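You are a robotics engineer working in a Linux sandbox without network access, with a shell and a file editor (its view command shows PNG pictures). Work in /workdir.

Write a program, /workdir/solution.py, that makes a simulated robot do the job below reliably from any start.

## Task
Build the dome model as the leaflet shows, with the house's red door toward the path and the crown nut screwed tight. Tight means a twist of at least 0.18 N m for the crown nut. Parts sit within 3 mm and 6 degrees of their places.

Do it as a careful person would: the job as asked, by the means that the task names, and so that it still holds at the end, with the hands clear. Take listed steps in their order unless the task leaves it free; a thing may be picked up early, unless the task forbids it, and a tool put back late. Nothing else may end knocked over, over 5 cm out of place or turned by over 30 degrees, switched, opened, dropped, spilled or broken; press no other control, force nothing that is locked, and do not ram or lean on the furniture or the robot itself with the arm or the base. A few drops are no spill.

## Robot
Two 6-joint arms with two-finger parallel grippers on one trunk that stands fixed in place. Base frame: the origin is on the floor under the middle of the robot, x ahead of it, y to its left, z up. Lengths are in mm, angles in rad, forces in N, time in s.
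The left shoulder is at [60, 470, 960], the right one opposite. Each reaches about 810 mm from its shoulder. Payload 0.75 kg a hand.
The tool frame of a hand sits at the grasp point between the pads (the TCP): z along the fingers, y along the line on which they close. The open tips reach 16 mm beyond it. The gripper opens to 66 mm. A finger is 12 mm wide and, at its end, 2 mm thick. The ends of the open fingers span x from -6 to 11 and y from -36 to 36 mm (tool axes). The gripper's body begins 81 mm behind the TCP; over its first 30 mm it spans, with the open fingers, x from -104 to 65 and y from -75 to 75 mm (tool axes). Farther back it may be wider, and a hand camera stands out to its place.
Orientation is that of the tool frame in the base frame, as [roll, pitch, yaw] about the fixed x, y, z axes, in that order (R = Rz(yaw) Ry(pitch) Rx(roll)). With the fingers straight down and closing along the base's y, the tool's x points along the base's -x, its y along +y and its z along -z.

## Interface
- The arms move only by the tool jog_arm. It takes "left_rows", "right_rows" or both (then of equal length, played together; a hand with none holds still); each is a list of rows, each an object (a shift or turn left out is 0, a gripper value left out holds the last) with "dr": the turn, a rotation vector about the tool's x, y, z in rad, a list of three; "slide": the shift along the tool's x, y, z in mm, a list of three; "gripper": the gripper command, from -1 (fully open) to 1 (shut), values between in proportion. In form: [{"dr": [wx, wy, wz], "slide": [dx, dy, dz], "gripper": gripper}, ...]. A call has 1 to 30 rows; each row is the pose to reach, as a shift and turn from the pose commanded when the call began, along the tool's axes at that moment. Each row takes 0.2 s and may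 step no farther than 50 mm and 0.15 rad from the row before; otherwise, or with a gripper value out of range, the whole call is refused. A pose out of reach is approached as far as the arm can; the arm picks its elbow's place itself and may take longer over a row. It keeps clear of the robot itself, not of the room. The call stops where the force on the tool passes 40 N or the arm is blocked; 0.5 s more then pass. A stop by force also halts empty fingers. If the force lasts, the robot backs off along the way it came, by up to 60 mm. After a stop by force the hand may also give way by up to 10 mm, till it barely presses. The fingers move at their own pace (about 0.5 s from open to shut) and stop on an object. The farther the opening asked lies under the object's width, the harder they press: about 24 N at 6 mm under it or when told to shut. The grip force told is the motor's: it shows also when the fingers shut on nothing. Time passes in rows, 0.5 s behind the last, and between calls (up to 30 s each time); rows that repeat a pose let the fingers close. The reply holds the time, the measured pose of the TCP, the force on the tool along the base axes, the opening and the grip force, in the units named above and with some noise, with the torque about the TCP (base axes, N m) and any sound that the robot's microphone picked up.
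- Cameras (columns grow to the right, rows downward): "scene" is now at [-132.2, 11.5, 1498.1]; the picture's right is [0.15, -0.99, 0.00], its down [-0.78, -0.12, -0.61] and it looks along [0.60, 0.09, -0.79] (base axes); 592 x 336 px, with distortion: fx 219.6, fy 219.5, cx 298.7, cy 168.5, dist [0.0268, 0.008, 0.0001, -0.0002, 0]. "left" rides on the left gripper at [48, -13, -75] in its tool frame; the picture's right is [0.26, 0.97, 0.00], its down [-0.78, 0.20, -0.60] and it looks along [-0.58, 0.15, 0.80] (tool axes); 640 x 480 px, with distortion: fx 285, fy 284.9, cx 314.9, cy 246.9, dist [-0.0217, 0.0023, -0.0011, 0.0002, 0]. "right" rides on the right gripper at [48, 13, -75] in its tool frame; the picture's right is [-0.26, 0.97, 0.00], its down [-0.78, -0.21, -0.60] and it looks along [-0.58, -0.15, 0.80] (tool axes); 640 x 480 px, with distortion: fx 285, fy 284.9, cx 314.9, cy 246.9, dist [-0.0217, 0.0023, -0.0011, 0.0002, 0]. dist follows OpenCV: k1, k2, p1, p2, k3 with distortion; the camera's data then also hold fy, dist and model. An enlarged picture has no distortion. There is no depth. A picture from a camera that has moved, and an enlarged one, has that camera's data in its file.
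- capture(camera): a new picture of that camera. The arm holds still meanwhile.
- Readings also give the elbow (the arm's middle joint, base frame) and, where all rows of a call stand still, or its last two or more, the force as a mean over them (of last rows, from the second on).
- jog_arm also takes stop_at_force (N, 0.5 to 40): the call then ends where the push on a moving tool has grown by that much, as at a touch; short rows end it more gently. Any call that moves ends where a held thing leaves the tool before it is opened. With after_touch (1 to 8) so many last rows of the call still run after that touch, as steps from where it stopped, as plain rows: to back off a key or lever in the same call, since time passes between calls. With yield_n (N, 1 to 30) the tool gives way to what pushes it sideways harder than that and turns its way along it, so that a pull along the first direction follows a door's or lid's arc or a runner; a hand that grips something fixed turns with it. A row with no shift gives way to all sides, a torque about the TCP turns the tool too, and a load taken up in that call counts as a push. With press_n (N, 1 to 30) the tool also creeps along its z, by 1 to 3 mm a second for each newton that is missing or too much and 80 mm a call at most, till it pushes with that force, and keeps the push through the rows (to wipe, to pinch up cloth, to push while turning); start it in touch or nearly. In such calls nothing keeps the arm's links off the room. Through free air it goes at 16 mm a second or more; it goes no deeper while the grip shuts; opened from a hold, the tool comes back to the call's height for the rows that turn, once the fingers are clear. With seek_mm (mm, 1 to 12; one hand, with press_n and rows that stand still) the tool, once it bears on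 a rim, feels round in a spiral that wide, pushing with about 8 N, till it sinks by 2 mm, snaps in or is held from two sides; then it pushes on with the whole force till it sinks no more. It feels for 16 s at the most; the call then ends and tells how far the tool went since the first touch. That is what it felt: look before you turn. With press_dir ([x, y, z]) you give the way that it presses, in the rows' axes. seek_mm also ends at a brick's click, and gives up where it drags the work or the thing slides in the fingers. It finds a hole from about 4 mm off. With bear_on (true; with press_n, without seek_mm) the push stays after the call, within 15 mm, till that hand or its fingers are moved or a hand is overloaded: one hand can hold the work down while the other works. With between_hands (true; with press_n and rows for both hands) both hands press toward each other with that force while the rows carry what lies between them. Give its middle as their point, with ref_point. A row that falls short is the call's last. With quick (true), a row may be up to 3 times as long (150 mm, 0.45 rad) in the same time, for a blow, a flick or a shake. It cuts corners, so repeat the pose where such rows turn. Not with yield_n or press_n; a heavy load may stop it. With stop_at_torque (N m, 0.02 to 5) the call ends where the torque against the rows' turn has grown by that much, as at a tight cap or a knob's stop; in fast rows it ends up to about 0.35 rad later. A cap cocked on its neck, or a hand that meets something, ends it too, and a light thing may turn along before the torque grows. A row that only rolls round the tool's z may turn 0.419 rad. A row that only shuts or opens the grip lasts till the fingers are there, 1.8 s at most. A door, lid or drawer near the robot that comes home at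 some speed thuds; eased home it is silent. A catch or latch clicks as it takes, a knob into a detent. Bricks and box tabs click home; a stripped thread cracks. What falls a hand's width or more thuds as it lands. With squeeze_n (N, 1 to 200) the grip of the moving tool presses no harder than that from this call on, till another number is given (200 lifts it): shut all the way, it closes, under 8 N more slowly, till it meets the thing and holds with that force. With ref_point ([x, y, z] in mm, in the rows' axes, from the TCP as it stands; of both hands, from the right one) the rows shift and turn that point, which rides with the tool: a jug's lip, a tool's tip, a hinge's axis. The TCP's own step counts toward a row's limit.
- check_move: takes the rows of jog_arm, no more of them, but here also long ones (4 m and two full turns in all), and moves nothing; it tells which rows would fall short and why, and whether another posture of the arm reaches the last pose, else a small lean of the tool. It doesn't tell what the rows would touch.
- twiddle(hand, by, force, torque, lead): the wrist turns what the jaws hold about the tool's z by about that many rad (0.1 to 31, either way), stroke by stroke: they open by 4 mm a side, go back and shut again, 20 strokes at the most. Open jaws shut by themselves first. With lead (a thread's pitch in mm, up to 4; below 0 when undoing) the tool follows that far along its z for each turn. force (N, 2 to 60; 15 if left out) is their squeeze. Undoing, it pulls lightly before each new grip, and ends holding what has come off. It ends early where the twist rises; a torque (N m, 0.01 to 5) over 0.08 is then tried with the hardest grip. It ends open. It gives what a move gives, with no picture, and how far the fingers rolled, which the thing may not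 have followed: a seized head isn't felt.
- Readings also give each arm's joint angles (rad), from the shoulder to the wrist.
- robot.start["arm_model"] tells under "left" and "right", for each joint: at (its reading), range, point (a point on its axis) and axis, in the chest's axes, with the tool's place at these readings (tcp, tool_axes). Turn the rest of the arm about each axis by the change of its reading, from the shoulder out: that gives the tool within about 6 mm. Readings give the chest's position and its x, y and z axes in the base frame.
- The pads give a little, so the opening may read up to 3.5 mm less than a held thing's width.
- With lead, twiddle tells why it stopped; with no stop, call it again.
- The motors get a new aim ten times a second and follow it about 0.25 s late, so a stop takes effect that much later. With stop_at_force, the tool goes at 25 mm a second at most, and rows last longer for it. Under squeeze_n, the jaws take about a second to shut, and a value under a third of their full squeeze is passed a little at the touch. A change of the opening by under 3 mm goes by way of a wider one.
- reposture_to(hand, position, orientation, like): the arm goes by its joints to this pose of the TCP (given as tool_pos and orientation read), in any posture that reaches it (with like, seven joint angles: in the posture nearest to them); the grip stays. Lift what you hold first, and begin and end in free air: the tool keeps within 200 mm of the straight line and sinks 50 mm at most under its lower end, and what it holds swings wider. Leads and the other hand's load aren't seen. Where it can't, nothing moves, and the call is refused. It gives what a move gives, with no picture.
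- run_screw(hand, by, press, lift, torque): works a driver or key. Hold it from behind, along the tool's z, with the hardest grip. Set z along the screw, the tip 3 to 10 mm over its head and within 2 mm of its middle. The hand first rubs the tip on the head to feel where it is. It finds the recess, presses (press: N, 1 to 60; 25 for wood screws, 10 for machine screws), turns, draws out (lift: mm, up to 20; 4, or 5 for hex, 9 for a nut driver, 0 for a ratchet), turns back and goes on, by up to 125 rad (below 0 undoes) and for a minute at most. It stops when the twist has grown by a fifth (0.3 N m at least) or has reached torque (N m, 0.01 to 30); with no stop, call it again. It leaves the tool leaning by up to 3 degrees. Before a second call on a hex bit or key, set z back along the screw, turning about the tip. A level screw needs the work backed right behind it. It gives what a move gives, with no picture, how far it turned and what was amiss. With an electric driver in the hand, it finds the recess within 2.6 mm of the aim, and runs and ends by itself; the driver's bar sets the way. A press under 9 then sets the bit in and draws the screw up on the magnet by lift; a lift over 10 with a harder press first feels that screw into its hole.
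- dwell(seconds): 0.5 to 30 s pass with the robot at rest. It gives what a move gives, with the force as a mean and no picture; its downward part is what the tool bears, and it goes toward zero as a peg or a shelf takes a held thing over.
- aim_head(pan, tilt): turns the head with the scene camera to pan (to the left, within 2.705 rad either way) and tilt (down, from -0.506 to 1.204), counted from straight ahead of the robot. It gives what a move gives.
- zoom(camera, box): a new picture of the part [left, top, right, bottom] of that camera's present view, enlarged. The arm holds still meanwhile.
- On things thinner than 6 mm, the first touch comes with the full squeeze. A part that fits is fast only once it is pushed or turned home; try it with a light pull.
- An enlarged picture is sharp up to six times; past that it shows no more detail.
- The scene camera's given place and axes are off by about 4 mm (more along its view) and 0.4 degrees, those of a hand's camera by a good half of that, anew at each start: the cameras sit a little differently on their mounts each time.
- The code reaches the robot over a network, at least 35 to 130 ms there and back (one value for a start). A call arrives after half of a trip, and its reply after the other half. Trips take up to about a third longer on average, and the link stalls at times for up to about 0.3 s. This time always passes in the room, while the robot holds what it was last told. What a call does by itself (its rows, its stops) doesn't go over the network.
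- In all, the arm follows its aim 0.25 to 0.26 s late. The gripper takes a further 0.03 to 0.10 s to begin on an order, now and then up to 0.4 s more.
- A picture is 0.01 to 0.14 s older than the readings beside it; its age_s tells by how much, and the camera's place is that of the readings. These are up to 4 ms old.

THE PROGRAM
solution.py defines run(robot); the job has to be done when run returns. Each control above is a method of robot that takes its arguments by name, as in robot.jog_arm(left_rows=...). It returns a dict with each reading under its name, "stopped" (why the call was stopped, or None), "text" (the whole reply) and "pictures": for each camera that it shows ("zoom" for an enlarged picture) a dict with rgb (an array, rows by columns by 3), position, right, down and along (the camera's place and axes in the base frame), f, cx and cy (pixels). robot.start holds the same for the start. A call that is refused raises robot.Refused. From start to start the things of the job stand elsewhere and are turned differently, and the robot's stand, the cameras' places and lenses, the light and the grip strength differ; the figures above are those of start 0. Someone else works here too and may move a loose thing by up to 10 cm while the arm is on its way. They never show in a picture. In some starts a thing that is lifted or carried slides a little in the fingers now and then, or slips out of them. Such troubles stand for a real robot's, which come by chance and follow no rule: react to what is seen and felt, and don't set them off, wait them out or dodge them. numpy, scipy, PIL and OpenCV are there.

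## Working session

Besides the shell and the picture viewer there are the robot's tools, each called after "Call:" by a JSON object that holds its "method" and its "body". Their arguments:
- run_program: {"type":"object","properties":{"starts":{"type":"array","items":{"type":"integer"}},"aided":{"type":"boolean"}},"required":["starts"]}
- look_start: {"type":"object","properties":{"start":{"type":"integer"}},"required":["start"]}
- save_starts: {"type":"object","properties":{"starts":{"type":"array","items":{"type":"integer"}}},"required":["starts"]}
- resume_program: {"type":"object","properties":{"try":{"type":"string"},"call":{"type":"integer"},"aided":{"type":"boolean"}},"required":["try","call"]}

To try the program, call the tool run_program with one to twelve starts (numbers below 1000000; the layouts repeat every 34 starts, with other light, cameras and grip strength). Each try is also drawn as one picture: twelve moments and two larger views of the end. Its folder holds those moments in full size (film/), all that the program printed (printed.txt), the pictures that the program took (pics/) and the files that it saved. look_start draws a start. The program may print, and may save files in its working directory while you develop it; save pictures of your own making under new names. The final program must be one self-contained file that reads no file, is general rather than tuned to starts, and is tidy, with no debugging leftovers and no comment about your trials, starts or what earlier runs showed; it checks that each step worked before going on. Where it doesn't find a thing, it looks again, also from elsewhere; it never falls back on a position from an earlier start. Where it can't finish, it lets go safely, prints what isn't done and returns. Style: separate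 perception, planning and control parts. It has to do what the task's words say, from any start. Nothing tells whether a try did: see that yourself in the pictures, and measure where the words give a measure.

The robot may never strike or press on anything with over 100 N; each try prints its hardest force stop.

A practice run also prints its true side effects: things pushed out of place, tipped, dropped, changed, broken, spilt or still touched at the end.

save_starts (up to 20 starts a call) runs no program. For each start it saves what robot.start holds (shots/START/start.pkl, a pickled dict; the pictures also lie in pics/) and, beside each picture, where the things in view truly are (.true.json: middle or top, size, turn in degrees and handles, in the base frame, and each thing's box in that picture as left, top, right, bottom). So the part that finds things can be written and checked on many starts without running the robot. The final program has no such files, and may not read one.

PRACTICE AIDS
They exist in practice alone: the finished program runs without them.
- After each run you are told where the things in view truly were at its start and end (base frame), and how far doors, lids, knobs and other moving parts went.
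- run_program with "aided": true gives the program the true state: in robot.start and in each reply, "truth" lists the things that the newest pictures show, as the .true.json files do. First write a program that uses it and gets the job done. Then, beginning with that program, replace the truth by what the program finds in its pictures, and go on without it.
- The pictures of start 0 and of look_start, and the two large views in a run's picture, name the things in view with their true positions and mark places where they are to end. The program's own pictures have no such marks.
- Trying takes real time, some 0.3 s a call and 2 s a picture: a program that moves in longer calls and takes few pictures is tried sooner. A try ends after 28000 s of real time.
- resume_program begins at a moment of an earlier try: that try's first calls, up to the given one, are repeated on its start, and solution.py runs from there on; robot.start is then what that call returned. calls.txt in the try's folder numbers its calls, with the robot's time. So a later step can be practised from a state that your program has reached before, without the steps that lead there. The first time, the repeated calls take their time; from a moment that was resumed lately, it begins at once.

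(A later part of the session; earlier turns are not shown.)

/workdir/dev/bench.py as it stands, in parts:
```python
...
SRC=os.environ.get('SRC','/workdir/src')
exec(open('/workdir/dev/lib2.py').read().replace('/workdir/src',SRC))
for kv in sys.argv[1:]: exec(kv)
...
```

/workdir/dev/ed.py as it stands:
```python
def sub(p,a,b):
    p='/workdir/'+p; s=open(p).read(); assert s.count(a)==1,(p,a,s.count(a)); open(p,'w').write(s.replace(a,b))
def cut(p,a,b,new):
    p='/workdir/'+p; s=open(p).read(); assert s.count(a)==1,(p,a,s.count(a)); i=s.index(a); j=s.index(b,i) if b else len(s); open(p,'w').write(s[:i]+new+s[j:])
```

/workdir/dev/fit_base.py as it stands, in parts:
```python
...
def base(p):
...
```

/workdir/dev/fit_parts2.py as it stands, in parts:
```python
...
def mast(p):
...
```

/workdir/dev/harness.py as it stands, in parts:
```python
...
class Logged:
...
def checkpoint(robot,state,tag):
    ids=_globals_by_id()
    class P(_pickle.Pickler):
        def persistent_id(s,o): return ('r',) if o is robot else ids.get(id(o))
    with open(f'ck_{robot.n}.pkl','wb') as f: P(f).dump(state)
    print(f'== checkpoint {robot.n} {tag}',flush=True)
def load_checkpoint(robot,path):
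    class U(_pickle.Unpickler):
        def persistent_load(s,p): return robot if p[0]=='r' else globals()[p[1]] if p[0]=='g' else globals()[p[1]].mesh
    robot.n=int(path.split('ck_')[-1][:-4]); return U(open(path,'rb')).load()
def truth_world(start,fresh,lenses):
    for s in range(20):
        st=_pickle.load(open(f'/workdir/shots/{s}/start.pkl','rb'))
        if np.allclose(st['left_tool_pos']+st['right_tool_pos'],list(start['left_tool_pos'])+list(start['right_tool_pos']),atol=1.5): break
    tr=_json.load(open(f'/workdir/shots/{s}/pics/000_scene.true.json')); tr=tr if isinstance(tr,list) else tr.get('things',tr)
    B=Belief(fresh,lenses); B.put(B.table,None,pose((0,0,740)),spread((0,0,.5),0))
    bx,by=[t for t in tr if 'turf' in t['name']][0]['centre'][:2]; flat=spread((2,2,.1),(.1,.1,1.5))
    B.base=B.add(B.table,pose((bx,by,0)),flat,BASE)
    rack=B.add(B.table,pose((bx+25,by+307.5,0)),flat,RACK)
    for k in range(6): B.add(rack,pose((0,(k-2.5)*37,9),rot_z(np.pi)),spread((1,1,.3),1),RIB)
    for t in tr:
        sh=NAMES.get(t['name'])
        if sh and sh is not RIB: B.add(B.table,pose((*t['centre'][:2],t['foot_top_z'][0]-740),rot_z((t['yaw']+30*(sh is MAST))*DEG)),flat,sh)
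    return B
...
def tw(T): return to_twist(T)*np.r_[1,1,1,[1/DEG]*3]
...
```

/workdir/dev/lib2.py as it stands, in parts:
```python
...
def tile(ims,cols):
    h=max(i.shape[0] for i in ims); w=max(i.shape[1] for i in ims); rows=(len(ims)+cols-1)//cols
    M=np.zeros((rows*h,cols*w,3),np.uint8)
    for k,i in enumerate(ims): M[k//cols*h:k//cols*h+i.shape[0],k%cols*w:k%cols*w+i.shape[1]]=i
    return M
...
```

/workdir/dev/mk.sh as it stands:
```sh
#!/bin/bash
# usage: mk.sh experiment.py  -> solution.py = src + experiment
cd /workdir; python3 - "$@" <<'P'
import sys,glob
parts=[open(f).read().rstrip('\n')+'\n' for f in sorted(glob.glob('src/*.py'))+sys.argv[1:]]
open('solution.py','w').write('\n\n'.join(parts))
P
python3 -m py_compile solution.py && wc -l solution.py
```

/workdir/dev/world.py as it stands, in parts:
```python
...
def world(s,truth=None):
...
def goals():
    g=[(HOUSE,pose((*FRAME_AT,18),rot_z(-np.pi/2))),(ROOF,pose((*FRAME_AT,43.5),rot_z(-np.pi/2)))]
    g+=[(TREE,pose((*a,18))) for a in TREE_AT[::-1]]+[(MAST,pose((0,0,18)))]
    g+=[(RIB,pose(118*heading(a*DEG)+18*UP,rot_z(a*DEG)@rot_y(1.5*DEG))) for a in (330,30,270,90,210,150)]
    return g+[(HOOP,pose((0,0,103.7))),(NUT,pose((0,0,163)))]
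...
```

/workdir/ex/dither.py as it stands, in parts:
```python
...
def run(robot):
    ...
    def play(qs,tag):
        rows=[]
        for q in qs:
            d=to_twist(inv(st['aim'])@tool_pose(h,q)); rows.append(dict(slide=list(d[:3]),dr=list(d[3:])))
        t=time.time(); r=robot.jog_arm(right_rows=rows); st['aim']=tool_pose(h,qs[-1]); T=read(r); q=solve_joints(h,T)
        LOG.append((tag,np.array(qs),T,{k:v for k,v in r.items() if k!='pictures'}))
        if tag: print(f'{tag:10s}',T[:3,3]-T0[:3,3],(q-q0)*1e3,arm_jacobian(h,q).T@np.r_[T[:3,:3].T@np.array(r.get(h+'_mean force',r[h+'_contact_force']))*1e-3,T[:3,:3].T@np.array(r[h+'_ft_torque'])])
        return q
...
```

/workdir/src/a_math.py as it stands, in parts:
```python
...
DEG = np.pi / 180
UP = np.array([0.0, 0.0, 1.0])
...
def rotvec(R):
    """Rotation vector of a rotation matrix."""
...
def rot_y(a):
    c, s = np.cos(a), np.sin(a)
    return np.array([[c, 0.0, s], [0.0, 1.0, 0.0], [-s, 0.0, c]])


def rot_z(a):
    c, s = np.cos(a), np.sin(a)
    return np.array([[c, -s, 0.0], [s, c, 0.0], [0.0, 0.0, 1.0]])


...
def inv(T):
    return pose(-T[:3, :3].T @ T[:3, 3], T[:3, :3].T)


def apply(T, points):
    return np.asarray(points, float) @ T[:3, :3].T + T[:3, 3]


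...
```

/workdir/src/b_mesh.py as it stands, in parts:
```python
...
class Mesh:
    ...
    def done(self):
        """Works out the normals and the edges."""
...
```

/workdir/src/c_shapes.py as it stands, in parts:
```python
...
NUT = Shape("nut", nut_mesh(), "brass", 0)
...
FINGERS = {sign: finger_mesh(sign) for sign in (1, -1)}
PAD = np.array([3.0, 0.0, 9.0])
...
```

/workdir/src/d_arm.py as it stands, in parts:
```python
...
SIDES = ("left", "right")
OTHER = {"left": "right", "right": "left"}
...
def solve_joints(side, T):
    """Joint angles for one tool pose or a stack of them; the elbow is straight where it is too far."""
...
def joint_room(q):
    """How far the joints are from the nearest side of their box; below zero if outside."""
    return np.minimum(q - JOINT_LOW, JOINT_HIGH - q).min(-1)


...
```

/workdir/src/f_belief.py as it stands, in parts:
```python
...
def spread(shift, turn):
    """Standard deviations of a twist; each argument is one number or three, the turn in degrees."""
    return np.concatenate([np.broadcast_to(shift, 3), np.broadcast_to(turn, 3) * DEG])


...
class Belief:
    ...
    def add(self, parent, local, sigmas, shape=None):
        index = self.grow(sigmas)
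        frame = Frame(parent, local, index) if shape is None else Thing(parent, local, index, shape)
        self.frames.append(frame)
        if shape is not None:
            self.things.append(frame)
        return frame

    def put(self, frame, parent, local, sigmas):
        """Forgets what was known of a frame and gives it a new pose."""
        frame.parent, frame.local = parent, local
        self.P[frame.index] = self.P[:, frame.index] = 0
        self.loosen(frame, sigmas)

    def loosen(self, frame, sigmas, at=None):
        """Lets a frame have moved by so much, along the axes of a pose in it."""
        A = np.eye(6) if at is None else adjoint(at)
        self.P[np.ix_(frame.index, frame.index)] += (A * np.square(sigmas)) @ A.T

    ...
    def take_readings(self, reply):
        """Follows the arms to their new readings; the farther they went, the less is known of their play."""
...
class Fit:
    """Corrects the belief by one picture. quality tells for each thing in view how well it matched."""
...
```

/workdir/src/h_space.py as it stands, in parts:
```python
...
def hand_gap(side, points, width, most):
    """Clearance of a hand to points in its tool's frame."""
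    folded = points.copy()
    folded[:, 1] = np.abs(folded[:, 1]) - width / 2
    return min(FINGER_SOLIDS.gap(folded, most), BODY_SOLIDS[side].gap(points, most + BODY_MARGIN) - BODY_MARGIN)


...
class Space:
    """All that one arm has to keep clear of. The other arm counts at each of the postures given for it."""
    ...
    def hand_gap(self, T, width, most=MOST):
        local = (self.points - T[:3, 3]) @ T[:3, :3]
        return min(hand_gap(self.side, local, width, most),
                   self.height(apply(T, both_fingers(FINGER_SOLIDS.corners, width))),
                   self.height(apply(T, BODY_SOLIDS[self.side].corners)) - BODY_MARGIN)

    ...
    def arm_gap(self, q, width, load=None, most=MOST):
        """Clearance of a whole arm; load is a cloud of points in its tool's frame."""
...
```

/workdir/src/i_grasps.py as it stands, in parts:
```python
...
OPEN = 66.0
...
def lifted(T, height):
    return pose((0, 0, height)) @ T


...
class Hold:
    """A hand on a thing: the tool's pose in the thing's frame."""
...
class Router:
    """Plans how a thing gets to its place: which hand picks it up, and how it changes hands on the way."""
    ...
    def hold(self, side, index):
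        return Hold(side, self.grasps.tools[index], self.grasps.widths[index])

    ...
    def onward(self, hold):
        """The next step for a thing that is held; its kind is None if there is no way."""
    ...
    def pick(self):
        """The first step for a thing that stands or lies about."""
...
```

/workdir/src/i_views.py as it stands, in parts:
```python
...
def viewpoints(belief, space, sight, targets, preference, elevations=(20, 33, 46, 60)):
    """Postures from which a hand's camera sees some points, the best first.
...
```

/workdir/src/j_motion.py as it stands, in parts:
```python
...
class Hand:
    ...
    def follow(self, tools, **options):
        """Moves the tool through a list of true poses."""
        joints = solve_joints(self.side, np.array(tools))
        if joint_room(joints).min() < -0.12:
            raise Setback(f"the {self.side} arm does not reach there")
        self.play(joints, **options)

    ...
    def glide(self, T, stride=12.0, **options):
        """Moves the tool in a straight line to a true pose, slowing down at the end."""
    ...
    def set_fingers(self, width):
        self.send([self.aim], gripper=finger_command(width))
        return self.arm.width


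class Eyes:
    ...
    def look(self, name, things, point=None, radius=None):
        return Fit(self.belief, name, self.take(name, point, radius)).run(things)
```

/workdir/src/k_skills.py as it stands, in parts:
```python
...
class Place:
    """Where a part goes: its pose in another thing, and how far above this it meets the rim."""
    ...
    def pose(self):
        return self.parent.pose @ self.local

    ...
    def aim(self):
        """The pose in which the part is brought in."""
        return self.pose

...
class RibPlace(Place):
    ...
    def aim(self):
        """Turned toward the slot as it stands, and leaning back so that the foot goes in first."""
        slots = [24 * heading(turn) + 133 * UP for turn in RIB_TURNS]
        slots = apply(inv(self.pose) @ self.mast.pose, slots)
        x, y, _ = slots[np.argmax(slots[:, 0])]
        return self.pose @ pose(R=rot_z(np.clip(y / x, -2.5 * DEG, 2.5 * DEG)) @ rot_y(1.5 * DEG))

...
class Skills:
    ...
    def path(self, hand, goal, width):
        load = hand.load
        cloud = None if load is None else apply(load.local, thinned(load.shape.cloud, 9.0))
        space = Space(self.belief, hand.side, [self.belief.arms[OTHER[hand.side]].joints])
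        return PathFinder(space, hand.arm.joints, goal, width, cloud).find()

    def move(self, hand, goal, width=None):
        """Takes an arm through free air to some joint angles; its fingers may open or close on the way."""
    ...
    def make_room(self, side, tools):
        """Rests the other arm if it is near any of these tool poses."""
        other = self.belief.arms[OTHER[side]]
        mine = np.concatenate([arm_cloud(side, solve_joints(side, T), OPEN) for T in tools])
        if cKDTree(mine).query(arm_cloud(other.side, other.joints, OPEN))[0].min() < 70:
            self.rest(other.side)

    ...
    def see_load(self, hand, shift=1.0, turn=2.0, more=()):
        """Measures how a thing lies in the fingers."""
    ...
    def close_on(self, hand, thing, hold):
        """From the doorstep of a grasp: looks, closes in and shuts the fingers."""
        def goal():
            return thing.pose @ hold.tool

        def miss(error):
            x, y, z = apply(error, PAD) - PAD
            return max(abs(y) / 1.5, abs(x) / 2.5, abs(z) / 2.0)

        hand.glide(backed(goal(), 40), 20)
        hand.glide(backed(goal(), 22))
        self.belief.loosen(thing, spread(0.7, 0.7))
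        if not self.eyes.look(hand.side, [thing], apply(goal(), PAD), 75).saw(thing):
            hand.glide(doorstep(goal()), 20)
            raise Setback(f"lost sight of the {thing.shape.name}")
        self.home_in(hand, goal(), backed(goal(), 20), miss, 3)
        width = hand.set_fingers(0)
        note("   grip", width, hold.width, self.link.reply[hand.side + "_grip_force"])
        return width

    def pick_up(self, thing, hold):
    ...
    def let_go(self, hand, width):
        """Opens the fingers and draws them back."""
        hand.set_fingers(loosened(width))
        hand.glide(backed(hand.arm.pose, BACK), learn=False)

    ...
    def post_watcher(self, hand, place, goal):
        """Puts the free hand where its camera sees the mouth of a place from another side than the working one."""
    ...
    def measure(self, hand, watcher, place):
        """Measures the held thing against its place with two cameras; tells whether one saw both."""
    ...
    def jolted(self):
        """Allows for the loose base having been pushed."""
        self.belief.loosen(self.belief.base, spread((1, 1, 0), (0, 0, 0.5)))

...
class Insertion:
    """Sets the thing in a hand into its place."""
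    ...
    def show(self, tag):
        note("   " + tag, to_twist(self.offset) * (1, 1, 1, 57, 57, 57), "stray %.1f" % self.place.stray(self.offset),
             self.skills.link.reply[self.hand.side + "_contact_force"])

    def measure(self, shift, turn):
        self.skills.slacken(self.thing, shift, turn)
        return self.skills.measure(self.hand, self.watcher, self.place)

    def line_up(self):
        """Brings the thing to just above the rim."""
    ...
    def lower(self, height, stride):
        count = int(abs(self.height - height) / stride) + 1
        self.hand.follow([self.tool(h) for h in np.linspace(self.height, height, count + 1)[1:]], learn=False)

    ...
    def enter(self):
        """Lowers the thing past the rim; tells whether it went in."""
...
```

View /workdir/pics/t.png

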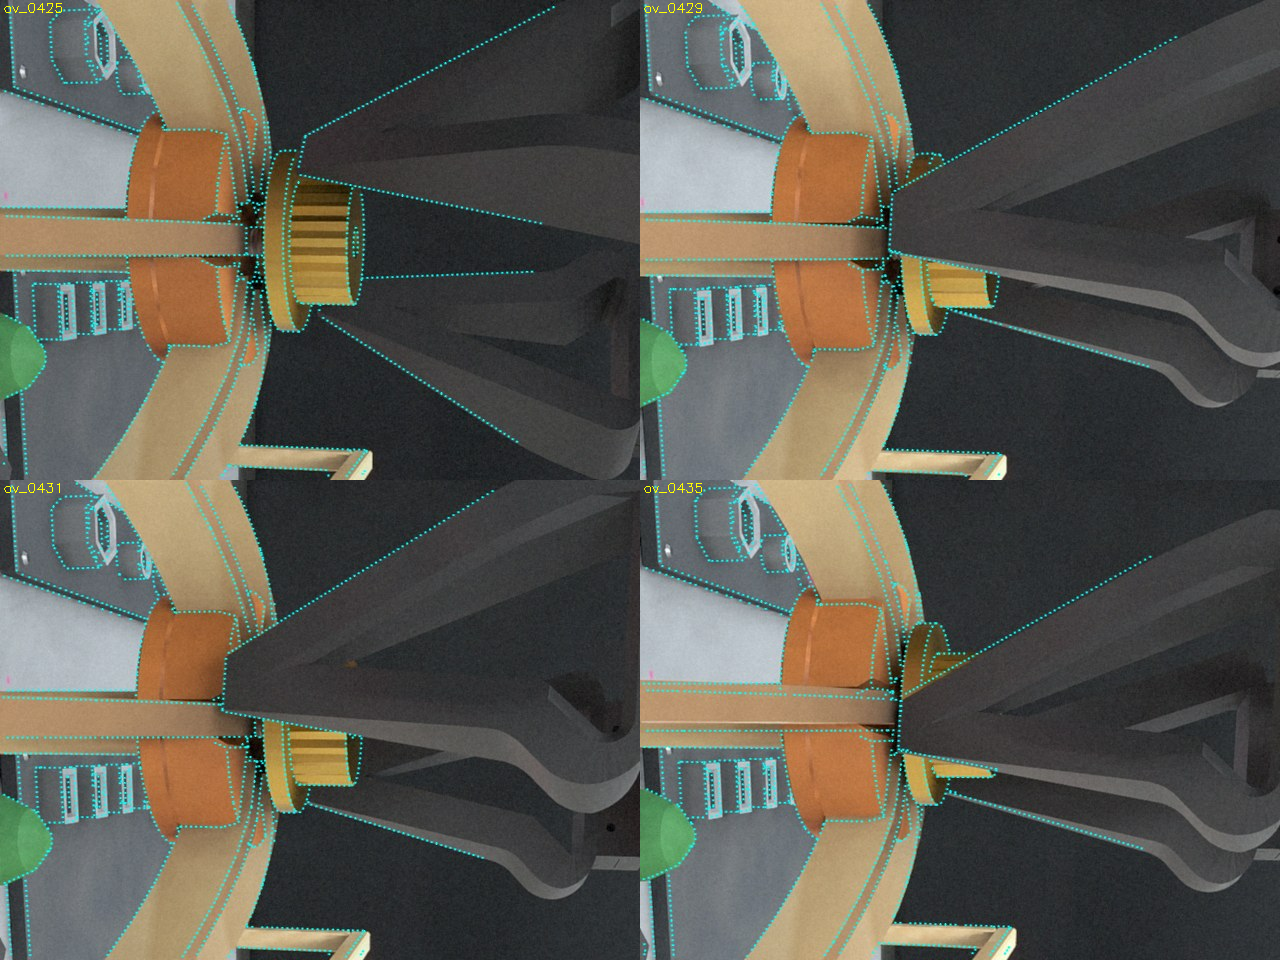

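```bash
cd /workdir; cat > src/i_swing.py <<'P'
# =============================================================================
# Planning: strokes that turn the nut
# =============================================================================

class Swing:
    """A hand that pinches the nut's knurl and swings round the stud, clockwise from one turn to another.

    Few places let the fingers point straight down, so the hand may lean.
    """

    STEP = 5 * DEG

    def __init__(self, side, lean):
        self.side, self.lean, self.first, self.last = side, lean, 0.0, 0.0
        tilt = rot_y(lean) @ np.diag([-1.0, 1.0, -1.0])
        lowest = ((FINGERS[1].points[-4:] - PAD) @ tilt[2]).min()
        self.hold = pose((0, 0, 6.8 - lowest), tilt) @ pose(-PAD)

    @property
    def angle(self):
        return self.first - self.last

    def tools(self, point, turns):
        """Tool poses with the underside of the nut at a point."""
        return np.array([pose(point, rot_z(turn)) for turn in turns]) @ self.hold

    def widen(self, space, point):
        """Takes the longest stretch that the arm can follow."""
        turns = np.arange(720, 0, -5) * DEG
        tools = self.tools(point, turns[:72])
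        q = solve_joints(self.side, tools)
        free = np.minimum(joint_room(q), joint_room(solve_joints(self.side, lifted(tools, 15)))) > 0.09
        for i in np.flatnonzero(free):
            free[i] = space.arm_gap(q[i], 42, most=4) > 3
        linked = np.tile(free & np.roll(free, 1) & (np.abs(q - np.roll(q, 1, 0)).max(1) < 0.2), 2)
        begin = 0
        for i in range(1, len(turns)):
            begin = max(begin, i - 60) if linked[i] else i
            if turns[begin] - turns[i] > self.angle + 1e-6:
                self.first, self.last = turns[begin], turns[i]
        return self


def best_swing(belief, nut, point):
    """The hand and the lean that give the longest stroke."""
    swings = []
    for side in SIDES:
        space = Space(belief, side, skip=[nut])
        swings += [Swing(side, lean).widen(space, point) for lean in np.arange(-40, 60, 5) * DEG]
    return max(swings, key=lambda swing: swing.angle * (1 - 0.2 * abs(swing.lean)))
P
cat > /tmp/t.py <<'P'
import sys; sys.path.insert(0,'/workdir/dev')
from world import *
seen=set()
for s in range(20):
    B=world(s); b=tuple(B.base.pose[:2,3])
    if b in seen: continue
    seen.add(b); done=[]
    for sh,g in goals():
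        c=[t for t in B.things if t.shape is sh and t not in done]
        if c: B.put(c[0],B.base,g,spread(1,1)); done.append(c[0])
    nut=done[-1]; p=apply(B.base.pose,(0,0,156)); t0=time.time()
    out=[]
    for side in SIDES:
        sp=Space(B,side,skip=[nut]); out.append(side[0]+' '+' '.join('%3d'%round(Swing(side,l*DEG).widen(sp,p).angle/DEG) for l in range(-40,60,5)))
    w=best_swing(B,nut,p); print(s,b,w.side,round(w.lean/DEG),round(w.first/DEG),round(w.last/DEG),'%.1f'%(time.time()-t0)); print('\n'.join(out))
    if s==0: print(solve_joints(w.side,w.tools(p,np.linspace(w.first,w.last,9))), w.hold)
P
python3 /tmp/t.py
```

```text
0 (np.float64(570.0), np.float64(0.0)) left -40 705 650 0.3
l  55  15   0   0   0   0   0   0   0   0   0   0   0   0   0   5  15  30  30  30
r  55  15   0   0   0   0   0   0   0   0   0   0   0   0   0   5  15  30  30  30
[[-0.85   0.962  0.64   0.445  0.978 -0.733]
 [-0.826  0.908  0.743  0.368  0.876 -0.592]
 [-0.801  0.874  0.808  0.267  0.801 -0.42 ]
 [-0.773  0.855  0.845  0.142  0.754 -0.22 ]
 [-0.745  0.848  0.857  0.003  0.738 -0.005]
 [-0.717  0.854  0.846 -0.136  0.753  0.21 ]
 [-0.69   0.873  0.811 -0.261  0.798  0.411]
 [-0.664  0.906  0.747 -0.364  0.872  0.585]
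 [-0.64   0.959  0.646 -0.442  0.973  0.727]] [[-0.766  0.     0.643 -3.487]
 [ 0.     1.     0.     0.   ]
 [-0.643  0.    -0.766 24.375]
 [ 0.     0.     0.     1.   ]]
2 (np.float64(470.0), np.float64(100.0)) left 0 480 180 1.2
l  80  85 195 195 200 210 235 300 300 120  95  85  85  85  85  85  80  80  75  80
r  35   0   0   0   0   0   0   0   0   0   0   0   0   0   0   0  10  20  30  30
4 (np.float64(520.0), np.float64(0.0)) left -40 720 630 0.5
l  90  80  60  10   0   0   0   0   0   0   0   0   0   5  20  30  40  45  40  40
r  90  80  60  10   0   0   0   0   0   0   0   0   0   5  20  30  40  45  40  40
8 (np.float64(420.0), np.float64(100.0)) left 0 475 175 1.6
l  95 105 240 250 280 300 300 300 300 300 300 145 120 110 110 100  95  95  90  90
r  75  55  20   0   0   0   0   0   0   0   0   0   0   0   5  20  30  35  35  40
9 (np.float64(520.0), np.float64(-50.0)) right -30 460 345 0.5
l  50   5   0   0   0   0   0   0   0   0   0   0   0   0   0   5  15  25  30  30
r  55 115 115  95  75   0   0   0   0   0   0   0  25  40  45  50  55  55  55  50
10 (np.float64(420.0), np.float64(50.0)) left 0 470 170 1.4
l  80  90 190 190 200 210 230 300 300 120  95  90  85  85  85  85  80  75  75  75
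r  55 110 100  80  50   0   0   0   0   0   0   0  15  30  35  45  50  45  50  50
12 (np.float64(470.0), np.float64(50.0)) left -25 390 240 0.8
l  70 155 150 150 140 130 110   0   0  10  45  55  60  60  65  70  70  65  65  65
r  90  75  55   0   0   0   0   0   0   0   0   0   0   0  20  30  40  40  40  45
13 (np.float64(470.0), np.float64(0.0)) left -35 370 250 0.8
l  55 120 110  95  70   0   0   0   0   0   0   0  25  35  45  50  55  55  55  55
r  55 120 110  95  70   0   0   0   0   0   0   0  25  35  45  50  55  55  55  55
14 (np.float64(520.0), np.float64(50.0)) left -30 375 260 0.5
l  55 115 115  95  75   0   0   0   0   0   0   0  25  40  45  50  55  55  55  50
r  50   5   0   0   0   0   0   0   0   0   0   0   0   0   0   5  15  25  30  30
18 (np.float64(470.0), np.float64(-50.0)) right -25 480 330 0.9
l  90  75  55   0   0   0   0   0   0   0   0   0   0   0  20  30  40  40  40  45
r  70 155 150 150 140 130 110   0   0  10  45  55  60  60  65  70  70  65  65  65
19 (np.float64(470.0), np.float64(-100.0)) right 0 565 265 1.2
l  35   0   0   0   0   0   0   0   0   0   0   0   0   0   0   0  10  20  30  30
r  80  85 195 195 200 210 235 300 300 120  95  85  85  85  85  85  80  80  75  80
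```

```bash
cd /workdir; sed -i 's/np.arange(-40, 60, 5) \* DEG\]/np.arange(-65, 5, 5) * DEG]/' src/i_swing.py; sed -i 's/range(-40,60,5)/range(-80,5,5)/' /tmp/t.py; python3 /tmp/t.py
```

```text
0 (np.float64(570.0), np.float64(0.0)) left -40 705 650 0.4
l  20  20  25  35  35  30  25  30  55  15   0   0   0   0   0   0   0
r  20  20  25  35  35  30  25  30  55  15   0   0   0   0   0   0   0
[[-0.85   0.962  0.64   0.445  0.978 -0.733]
 [-0.826  0.908  0.743  0.368  0.876 -0.592]
 [-0.801  0.874  0.808  0.267  0.801 -0.42 ]
 [-0.773  0.855  0.845  0.142  0.754 -0.22 ]
 [-0.745  0.848  0.857  0.003  0.738 -0.005]
 [-0.717  0.854  0.846 -0.136  0.753  0.21 ]
 [-0.69   0.873  0.811 -0.261  0.798  0.411]
 [-0.664  0.906  0.747 -0.364  0.872  0.585]
 [-0.64   0.959  0.646 -0.442  0.973  0.727]] [[-0.766  0.     0.643 -3.487]
 [ 0.     1.     0.     0.   ]
 [-0.643  0.    -0.766 24.375]
 [ 0.     0.     0.     1.   ]]
2 (np.float64(470.0), np.float64(100.0)) left 0 480 180 1.0
l  20  20  30  70  75  80  75  80  80  85 195 195 200 210 235 300 300
r  10  10  10  30  30  30  25  60  35   0   0   0   0   0   0   0   0
4 (np.float64(520.0), np.float64(0.0)) left -40 720 630 0.5
l  20  20  30  45  45  40  40  40  90  80  60  10   0   0   0   0   0
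r  20  20  30  45  45  40  40  40  90  80  60  10   0   0   0   0   0
8 (np.float64(420.0), np.float64(100.0)) left 0 475 175 1.3
l  20  20  30  85  85  90  90  95  95 105 240 250 280 300 300 300 300
r  15  15  15  40  40  40  35  35  75  55  20   0   0   0   0   0   0
9 (np.float64(520.0), np.float64(-50.0)) right -30 460 345 0.6
l  15  20  20  35  30  30  25  30  50   5   0   0   0   0   0   0   0
r  20  20  30  50  55  50  55  50  55 115 115  95  75   0   0   0   0
10 (np.float64(420.0), np.float64(50.0)) left 0 470 170 1.2
l  20  20  30  75  75  75  75  75  80  90 190 190 200 210 230 300 300
r  20  20  30  50  50  50  50  50  55 110 100  80  50   0   0   0   0
12 (np.float64(470.0), np.float64(50.0)) left -25 390 240 0.8
l  20  20  30  65  65  65  65  65  70 155 150 150 140 130 110   0   0
r  20  20  25  45  45  45  40  40  90  75  55   0   0   0   0   0   0
13 (np.float64(470.0), np.float64(0.0)) left -35 370 250 0.7
l  20  20  30  50  55  55  55  55  55 120 110  95  70   0   0   0   0
r  20  20  30  50  55  55  55  55  55 120 110  95  70   0   0   0   0
14 (np.float64(520.0), np.float64(50.0)) left -30 375 260 0.5
l  20  20  30  50  55  50  55  50  55 115 115  95  75   0   0   0   0
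r  15  20  20  35  30  30  25  30  50   5   0   0   0   0   0   0   0
18 (np.float64(470.0), np.float64(-50.0)) right -25 480 330 0.8
l  20  20  25  45  45  45  40  40  90  75  55   0   0   0   0   0   0
r  20  20  30  65  65  65  65  65  70 155 150 150 140 130 110   0   0
19 (np.float64(470.0), np.float64(-100.0)) right 0 565 265 1.0
l  10  10  10  30  30  30  25  60  35   0   0   0   0   0   0   0   0
r  20  20  30  70  75  80  75  80  80  85 195 195 200 210 235 300 300
```

```bash
cd /workdir; cat > /tmp/t2.py <<'P'
import sys; sys.path.insert(0,'/workdir/dev')
from world import *
B=world(0); done=[]
for sh,g in goals():
    c=[t for t in B.things if t.shape is sh and t not in done]
    if c: B.put(c[0],B.base,g,spread(1,1)); done.append(c[0])
nut=done[-1]; p=apply(B.base.pose,(0,0,156)); sp=Space(B,'left',skip=[nut])
for lean in (-45,-55):
    w=Swing('left',lean*DEG)
    for a in range(10,-95,-10):
        T=w.tools(p,[a*DEG])[0]; q=solve_joints('left',T); print(lean,a,q,'%.2f %.1f %.1f'%(joint_room(q),sp.hand_gap(T,42),sp.arm_gap(q,42)))
P
python3 /tmp/t2.py
```

```text
-45 10 [-0.933  1.212  0.196  0.701  1.373 -1.121] -0.30 3.4 1.8
-45 0 [-0.911  1.116  0.377  0.648  1.183 -1.018] -0.12 3.6 3.6
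-45 -10 [-0.881  0.942  0.719  0.611  0.928 -0.94 ] 0.22 3.4 3.4
-45 -20 [-0.844  0.86   0.876  0.514  0.753 -0.756] 0.31 5.1 5.1
-45 -30 [-0.802  0.814  0.964  0.339  0.626 -0.478] 0.36 6.6 6.6
-45 -40 [-0.757  0.794  1.     0.078  0.564 -0.107] 0.38 5.1 5.1
-45 -50 [-0.711  0.8    0.989 -0.208  0.584  0.29 ] 0.37 3.4 3.4
-45 -60 [-0.667  0.832  0.93  -0.432  0.678  0.62 ] 0.34 3.6 3.6
-45 -70 [-0.627  0.893  0.813 -0.568  0.829  0.853] 0.28 3.4 3.4
-45 -80 [-0.593  1.001  0.604 -0.636  1.03   0.995] 0.10 5.1 5.1
-45 -90 [-0.567  1.209  0.196 -0.665  1.31   1.038] -0.30 6.6 3.2
-55 10 [-0.969  1.254  0.196  0.885  1.299 -1.216] -0.30 3.9 3.0
-55 0 [-0.943  0.989  0.72   0.923  0.982 -1.303] 0.18 3.4 3.4
-55 -10 [-0.909  0.871  0.949  0.934  0.751 -1.258] 0.30 3.9 3.9
-55 -20 [-0.865  0.797  1.09   0.897  0.544 -1.135] 0.37 3.6 3.6
-55 -30 [-0.815  0.753  1.174  0.728  0.361 -0.866] 0.19 6.2 6.2
-55 -40 [-0.76   0.734  1.21   0.21   0.244 -0.239] 0.07 3.6 3.6
-55 -50 [-0.704  0.74   1.199 -0.513  0.285  0.594] 0.11 3.9 3.9
-55 -60 [-0.65   0.77   1.141 -0.833  0.442  1.019] 0.27 3.4 3.4
-55 -70 [-0.602  0.828  1.032 -0.924  0.638  1.204] 0.34 3.9 3.9
-55 -80 [-0.563  0.919  0.857 -0.933  0.855  1.288] 0.25 3.6 3.6
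-55 -90 [-0.533  1.078  0.546 -0.908  1.109  1.291] 0.05 6.2 6.2
```

```bash
cd /workdir; python3 - <<'P'
import sys; sys.path.insert(0,'dev')
from ed import *
sub('src/i_swing.py',"""        free = np.minimum(joint_room(q), joint_room(solve_joints(self.side, lifted(tools, 15)))) > 0.09
""","""        room = np.minimum(joint_room(q), joint_room(solve_joints(self.side, lifted(tools, 15))))
        free = (room > 0.09) & (q[:, 4] > 0.42)
""")
sub('src/i_swing.py',"most=4) > 3","most=4) > 2")
P
python3 /tmp/t.py
```

```text
0 (np.float64(570.0), np.float64(0.0)) left -40 705 650 0.3
l  20  25  30  25  25  25  25  30  55  15   0   0   0   0   0   0   0
r  20  25  30  25  25  25  25  30  55  15   0   0   0   0   0   0   0
[[-0.85   0.962  0.64   0.445  0.978 -0.733]
 [-0.826  0.908  0.743  0.368  0.876 -0.592]
 [-0.801  0.874  0.808  0.267  0.801 -0.42 ]
 [-0.773  0.855  0.845  0.142  0.754 -0.22 ]
 [-0.745  0.848  0.857  0.003  0.738 -0.005]
 [-0.717  0.854  0.846 -0.136  0.753  0.21 ]
 [-0.69   0.873  0.811 -0.261  0.798  0.411]
 [-0.664  0.906  0.747 -0.364  0.872  0.585]
 [-0.64   0.959  0.646 -0.442  0.973  0.727]] [[-0.766  0.     0.643 -3.487]
 [ 0.     1.     0.     0.   ]
 [-0.643  0.    -0.766 24.375]
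 [ 0.     0.     0.     1.   ]]
2 (np.float64(470.0), np.float64(100.0)) left 0 480 180 0.9
l  20  25  70  70  75  70  70  70  80  85 195 195 200 210 235 300 300
r  10  10  25  25  25  25  25  60  35   0   0   0   0   0   0   0   0
4 (np.float64(520.0), np.float64(0.0)) left -40 720 630 0.5
l  20  25  40  40  35  35  40  40  90  80  60  10   0   0   0   0   0
r  20  25  40  40  35  35  40  40  90  80  60  10   0   0   0   0   0
8 (np.float64(420.0), np.float64(100.0)) left 0 475 175 1.1
l  20  25  85  85  85  85  80  85  90 105 240 250 280 300 300 300 300
r  15  15  35  30  30  30  35  35  75  55  20   0   0   0   0   0   0
9 (np.float64(520.0), np.float64(-50.0)) right -30 460 345 0.5
l  15  20  30  25  25  25  25  30  50   5   0   0   0   0   0   0   0
r  20  25  50  50  45  45  45  50  55 115 115  95  75   0   0   0   0
10 (np.float64(420.0), np.float64(50.0)) left 0 470 170 1.1
l  20  25  75  75  70  65  65  70  80  90 190 190 200 210 230 300 300
r  20  25  50  45  40  40  45  50  55 110 100  80  50   0   0   0   0
12 (np.float64(470.0), np.float64(50.0)) left -25 390 240 0.7
l  20  25  60  65  60  55  60  60  70 155 150 150 140 130 110   0   0
r  20  25  40  35  35  35  35  40  90  75  55   0   0   0   0   0   0
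13 (np.float64(470.0), np.float64(0.0)) left -35 370 250 0.7
l  20  25  50  50  45  45  45  50  55 120 110  95  70   0   0   0   0
r  20  25  50  50  45  45  45  50  55 120 110  95  70   0   0   0   0
14 (np.float64(520.0), np.float64(50.0)) left -30 375 260 0.5
l  20  25  50  50  45  45  45  50  55 115 115  95  75   0   0   0   0
r  15  20  30  25  25  25  25  30  50   5   0   0   0   0   0   0   0
18 (np.float64(470.0), np.float64(-50.0)) right -25 480 330 0.7
l  20  25  40  35  35  35  35  40  90  75  55   0   0   0   0   0   0
r  20  25  60  65  60  55  60  60  70 155 150 150 140 130 110   0   0
19 (np.float64(470.0), np.float64(-100.0)) right 0 565 265 0.9
l  10  10  25  25  25  25  25  60  35   0   0   0   0   0   0   0   0
r  20  25  70  70  75  70  70  70  80  85 195 195 200 210 235 300 300
```

```bash
cd /workdir; sed -i 's/max(1) < 0.2), 2)/max(1) < 0.3), 2)/' src/i_swing.py; python3 /tmp/t.py | grep -E "^[0-9]+ \("
cat > ex/e5.py <<'P'
import os as _o
class Screwing:
    def __init__(self, skills, nut, place):
        self.skills, self.belief, self.nut, self.place = skills, skills.belief, nut, place
        self.swing = best_swing(self.belief, nut, place.pose[:3, 3])
        self.hand = skills.hands[self.swing.side]
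    def tool(self,turn,lift=0.0):
        return self.swing.tools(self.nut.pose[:3,3]+lift*UP,[turn])[0]
    def arc(self,a,b):
        return np.linspace(a,b,int(abs(a-b)/(6*DEG))+2)
    def miss(self,turn):
        return apply(self.hand.arm.pose,PAD)-apply(self.tool(turn),PAD)
    def show(self,tag,turn):
        r=self.skills.link.reply; s=self.hand.side
        print(f'   {tag} miss',self.miss(turn),'rot',rotvec(self.hand.arm.pose[:3,:3]@self.tool(turn)[:3,:3].T)/DEG,'F',r[s+'_contact_force'],'T',r[s+'_ft_torque'],'w',r[s+'_width'],'g',r[s+'_grip_force'],flush=True)
    def back(self,a,b):
        h=self.hand; h.set_fingers(38)
        turns=self.arc(a,b)
        h.follow([self.tool(a,4)]+[self.tool(t,8) for t in turns]+[self.tool(b,z) for z in (8,4,1.5,0)])
        self.show('back',b)
    def turn(self,a,b,width=21,**o):
        h=self.hand; h.set_fingers(width); self.show('shut',a)
        h.follow([self.tool(t,-0.5) for t in self.arc(a,b)[1:]],learn=False,**o)
        self.nut.local=self.nut.local@pose((0,0,-(a-b)/2/np.pi)); self.nut.local[2,3]=max(self.nut.local[2,3],138)
        self.show('turned',b)
    def see(self,names):
        B=self.belief; mast=self.place.parent
        self.skills.jolted(); B.loosen(self.nut,spread((.1,.1,.5),.1))
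        for n in names: self.skills.eyes.look(n,[self.nut,mast,B.base],self.nut.middle,50 if n!=self.hand.side else 70)
        print('   nut',tw(self.nut.local),'mast',tw(mast.local),'base',tw(B.base.local),flush=True)
    def begin(self):
        S,B,w,h=self.skills,self.belief,self.swing,self.hand
        print('swing',w.side,w.lean/DEG,w.first/DEG,w.last/DEG)
        tools=[self.tool(t) for t in np.linspace(w.first,w.last,5)]
        S.make_room(h.side,tools)
        S.move(h,solve_joints(h.side,self.tool(w.last,35)),38)
        o=OTHER[h.side]; qs=solve_joints(h.side,np.array(tools))
        space=Space(B,o,qs); sight=Space(B,o,qs[-1:],skip=[self.nut,self.place.parent]); self.watcher='scene'
        for q in itertools.islice(viewpoints(B,space,sight,apply(self.nut.pose,[(0,0,2),(0,0,8)]),lambda u:2*u[:,2],(10,20,33)),4):
            if S.path(S.hands[o],q,OPEN) is not None: S.move(S.hands[o],q,OPEN); self.watcher=o; break
        S.eyes.look(self.watcher,B.things); S.eyes.look(h.side,B.things)
        h.glide(self.tool(w.last,12)); self.see([h.side,self.watcher])
def put_on(robot,S,done):
    B=S.belief
    place=Place('nut',NUT,done['mast'],pose((0,0,138)),13)
    th=[t for t in B.things if t.shape is NUT][0]
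    step=Router(B,th,place.aim).pick(); print(step.kind,step.cost,step.hold.side,step.hold.tool)
    S.pick_up(th,step.hold); hand=S.hands[step.hold.side]
    step=Router(B,th,place.aim).onward(Hold(hand.side,inv(th.local),step.hold.width)); print(step.kind,step.cost)
    I=Insertion(S,hand,place,step.at)
    S.make_room(hand.side,[I.tool(0),I.tool(90)])
    S.move(hand,solve_joints(hand.side,I.tool(place.entry+34)))
    S.see_load(hand,0.5,1,[B.base])
    I.watcher=S.post_watcher(hand,place,place.aim@I.turn)
    S.eyes.look(I.watcher,B.things)
    hand.glide(I.tool(place.entry+20)); I.measure(0.3,0.5)
    I.line_up(); I.enter(); I.lower(5,2); I.measure(0.7,2); I.show('seen')
    S.let_go(hand,hand.arm.width); B.put(th,done['mast'],pose((0,0,144)),spread((.3,.3,1.5),.5))
    for n in (hand.side,I.watcher): S.eyes.look(n,[th,done['mast'],B.base],th.middle,50)
    I.show('free'); checkpoint(robot,(S,done,I),'free'); return I
def run(robot):
    robot=Logged(robot); Fit.GOOD=0.3
    if abs(robot.start['clock']-670)<40 and robot.start['left_tool_pos'][1]<200 and 0:
        pass
    S,done=load_checkpoint(robot,'/workdir/runs/020_start3/ck_494.pkl'); B=S.belief; B.take_readings(robot.start)
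    I=put_on(robot,S,done)
    C=Screwing(S,I.thing,I.place); w=C.swing; C.begin()
    checkpoint(robot,(S,done,C),'ready')
    for k in range(8):
        C.back(w.last,w.first)
        if k==0: C.see([C.hand.side,C.watcher])
        C.turn(w.first,w.last)
        C.see([C.hand.side,C.watcher] if k<2 else [C.watcher])
    checkpoint(robot,(S,done,C),'turned')
P
dev/mk.sh dev/harness.py ex/e5.py
```

```text
0 (np.float64(570.0), np.float64(0.0)) left -45 710 645 0.3
2 (np.float64(470.0), np.float64(100.0)) left 0 480 180 0.9
4 (np.float64(520.0), np.float64(0.0)) left -45 365 265 0.5
8 (np.float64(420.0), np.float64(100.0)) left 0 475 175 1.0
9 (np.float64(520.0), np.float64(-50.0)) right -40 465 340 0.5
10 (np.float64(420.0), np.float64(50.0)) left 0 470 170 1.0
12 (np.float64(470.0), np.float64(50.0)) left -25 390 240 0.7
13 (np.float64(470.0), np.float64(0.0)) left -40 375 250 0.7
14 (np.float64(520.0), np.float64(50.0)) left -40 380 255 0.5
18 (np.float64(470.0), np.float64(-50.0)) right -25 480 330 0.7
19 (np.float64(470.0), np.float64(-100.0)) right 0 565 265 0.9
2399 solution.py
```

Call:
{"method": "resume_program", "body": {"try": "runs/020_start3", "call": 494}}

```text
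start 3: the program ran to its end; ended at 987 s after 86 calls; force stops 0; side effects: dm nut is still touched; picture: runs/024_start3/film.png
truly, at the start (base frame, mm): plywood rib middle [645.0, 400.0, 818.0], turned -180.0 degrees; plywood rib middle [645.0, 363.0, 818.0], turned -180.0 degrees; plywood rib middle [645.0, 326.0, 818.0], turned -180.0 degrees; plywood rib middle [645.0, 289.0, 818.0], turned -180.0 degrees; plywood rib middle [645.0, 252.0, 818.0], turned -180.0 degrees; plywood rib middle [645.0, 215.0, 818.0], turned -180.0 degrees; model tree middle [545.0, 293.0, 770.0], turned 172.0 degrees; model tree middle [549.0, 194.0, 770.0], turned -164.0 degrees; dome mast middle [636.0, 521.0, 816.0], turned 146.0 degrees; model house middle [486.0, -495.0, 756.0], turned 4.0 degrees; house roof middle [414.0, -268.0, 753.0], turned 119.0 degrees; pink hoop middle [588.0, -303.0, 746.0], turned -90.0 degrees; crown nut middle [416.0, -402.0, 748.0], turned -17.0 degrees; round turf base middle [570.0, 0.0, 761.0], turned -90.0 degrees
truly, at the end (base frame, mm): plywood rib middle [508.0, 35.0, 828.0], turned 150.0 degrees; plywood rib middle [507.0, -33.0, 828.0], turned -148.0 degrees; plywood rib middle [565.0, 69.0, 828.0], turned 90.0 degrees; plywood rib middle [566.0, -66.0, 827.0], turned -90.0 degrees; plywood rib middle [627.0, 36.0, 828.0], turned 30.0 degrees; plywood rib middle [626.0, -34.0, 828.0], turned -30.0 degrees; model tree middle [601.0, 58.0, 788.0], turned 112.0 degrees; model tree middle [601.0, -54.0, 788.0], turned 134.0 degrees; dome mast middle [566.0, 1.0, 834.0], turned 150.0 degrees; model house middle [506.0, 1.0, 774.0], turned -90.0 degrees; house roof middle [507.0, 2.0, 796.0], turned -90.0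 degrees; pink hoop middle [567.0, 2.0, 850.0], turned -51.0 degrees; crown nut middle [563.0, 1.0, 909.0], turned -109.0 degrees; round turf base middle [568.0, 2.0, 761.0], turned -90.0 degrees; leaflet middle [908.0, -100.0, 873.0], turned -86.0 degrees
0.03 -0.19 -0.   -0.04 -0.03]
   nut [  0.1    0.08 143.47   0.11  -0.    -0.06] mast [  0.12  -0.15  18.    -0.1    0.08 179.84] base [565.81  -2.27  -0.12  -0.03   0.12  -2.95]
   back miss [ 0.69 -0.66  4.01] rot [ 0.13 -0.11 -0.13] F [2.1, 1.7, 2.6] T [-0.06, 0.12, 0.09] w 38.4 g 0.1
   shut miss [ 1.2  -0.74  2.91] rot [ 0.12 -0.22 -0.24] F [-0.3, 0.0, 3.2] T [-0.01, -0.05, 0.02] w 25.2 g 30.1
   turned miss [ 0.46 -1.27  2.85] rot [ 0.17 -0.32  0.08] F [-7.2, -10.9, -0.9] T [0.13, -0.05, 0.13] w 25.2 g 29.5
   [565] look left: mast:0.52/161 nut:0.33/91 cam [ 0.04  0.09 -0.3   0.   -0.   -0.07]
   nut [  0.12   0.12 143.26   0.06   0.13  -0.  ] mast [  0.13  -0.15  18.    -0.11   0.08 179.83] base [565.5   -2.56  -0.12  -0.03   0.12  -3.34]
   back miss [ 1.17 -0.87 -3.55] rot [-0.22  0.09 -0.27] F [5.3, 2.5, 1.2] T [-0.12, 0.14, 0.07] w 38.1 g 0.1
   shut miss [ 1.83 -0.48 -3.9 ] rot [ 0.3  -0.05 -0.29] F [9.9, 5.8, 4.1] T [-0.1, -0.04, 0.07] w 34.2 g 31.1
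   turned miss [-0.42 -0.61 -1.44] rot [0.12 0.44 0.37] F [-8.7, -12.5, -3.2] T [0.2, 0.02, 0.08] w 23.8 g 18.8
   [570] look left: mast:0.49/162 nut:0.35/80 cam [-0.01  0.03 -0.06 -0.   -0.02 -0.06]
   nut [  0.15   0.21 143.06   0.05   0.16   0.01] mast [  0.14  -0.15  18.    -0.12   0.08 179.83] base [565.19  -2.69  -0.12  -0.03   0.12  -2.31]
   back miss [-1.2   0.01 -0.21] rot [0.03 0.09 0.3 ] F [-6.1, -4.1, 0.1] T [-0.04, -0.02, -0.02] w 37.7 g 0.1
   shut miss [-0.6  -0.22 -0.1 ] rot [0.19 0.01 0.26] F [0.2, 0.4, 0.8] T [-0.16, 0.05, 0.08] w 25.2 g 29.9
   turned miss [-0.04  0.92 -0.29] rot [0.42 0.03 0.14] F [-8.0, -11.8, -2.9] T [0.22, 0.01, 0.09] w 25.2 g 30.2
   [575] look left: mast:0.50/167 nut:0.27/88 cam [-0.13  0.02 -0.05 -0.   -0.03  0.02]
   nut [  0.15   0.22 142.87   0.02   0.15   0.01] mast [  0.15  -0.16  18.    -0.14   0.09 179.83] base [564.59  -1.17  -0.12  -0.03   0.11  -2.18]
   back miss [-0.4   0.5  -0.25] rot [ 0.05 -0.02 -0.02] F [-12.3, -7.5, -1.4] T [0.1, -0.1, -0.1] w 38.1 g 0.0
   shut miss [ 0.71 -0.18 -0.15] rot [ 0.12 -0.3   0.21] F [-2.0, -1.5, 0.4] T [-0.09, -0.09, 0.01] w 24.5 g 25.6
   turned miss [ 0.98 -2.66  0.06] rot [ 0.22  0.   -0.18] F [-7.9, -11.8, -3.0] T [0.22, -0.01, 0.08] w 23.6 g 16.4
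   [580] look left: mast:0.26/164 nut:0.29/92 cam [-0.23  0.09 -0.17  0.   -0.   -0.  ]
   nut [  0.15   0.22 142.66   0.02   0.15   0.01] mast [  0.15  -0.16  18.    -0.14   0.09 179.83] base [564.59  -1.17  -0.12  -0.03   0.11  -2.18]
== checkpoint 580 turned
```

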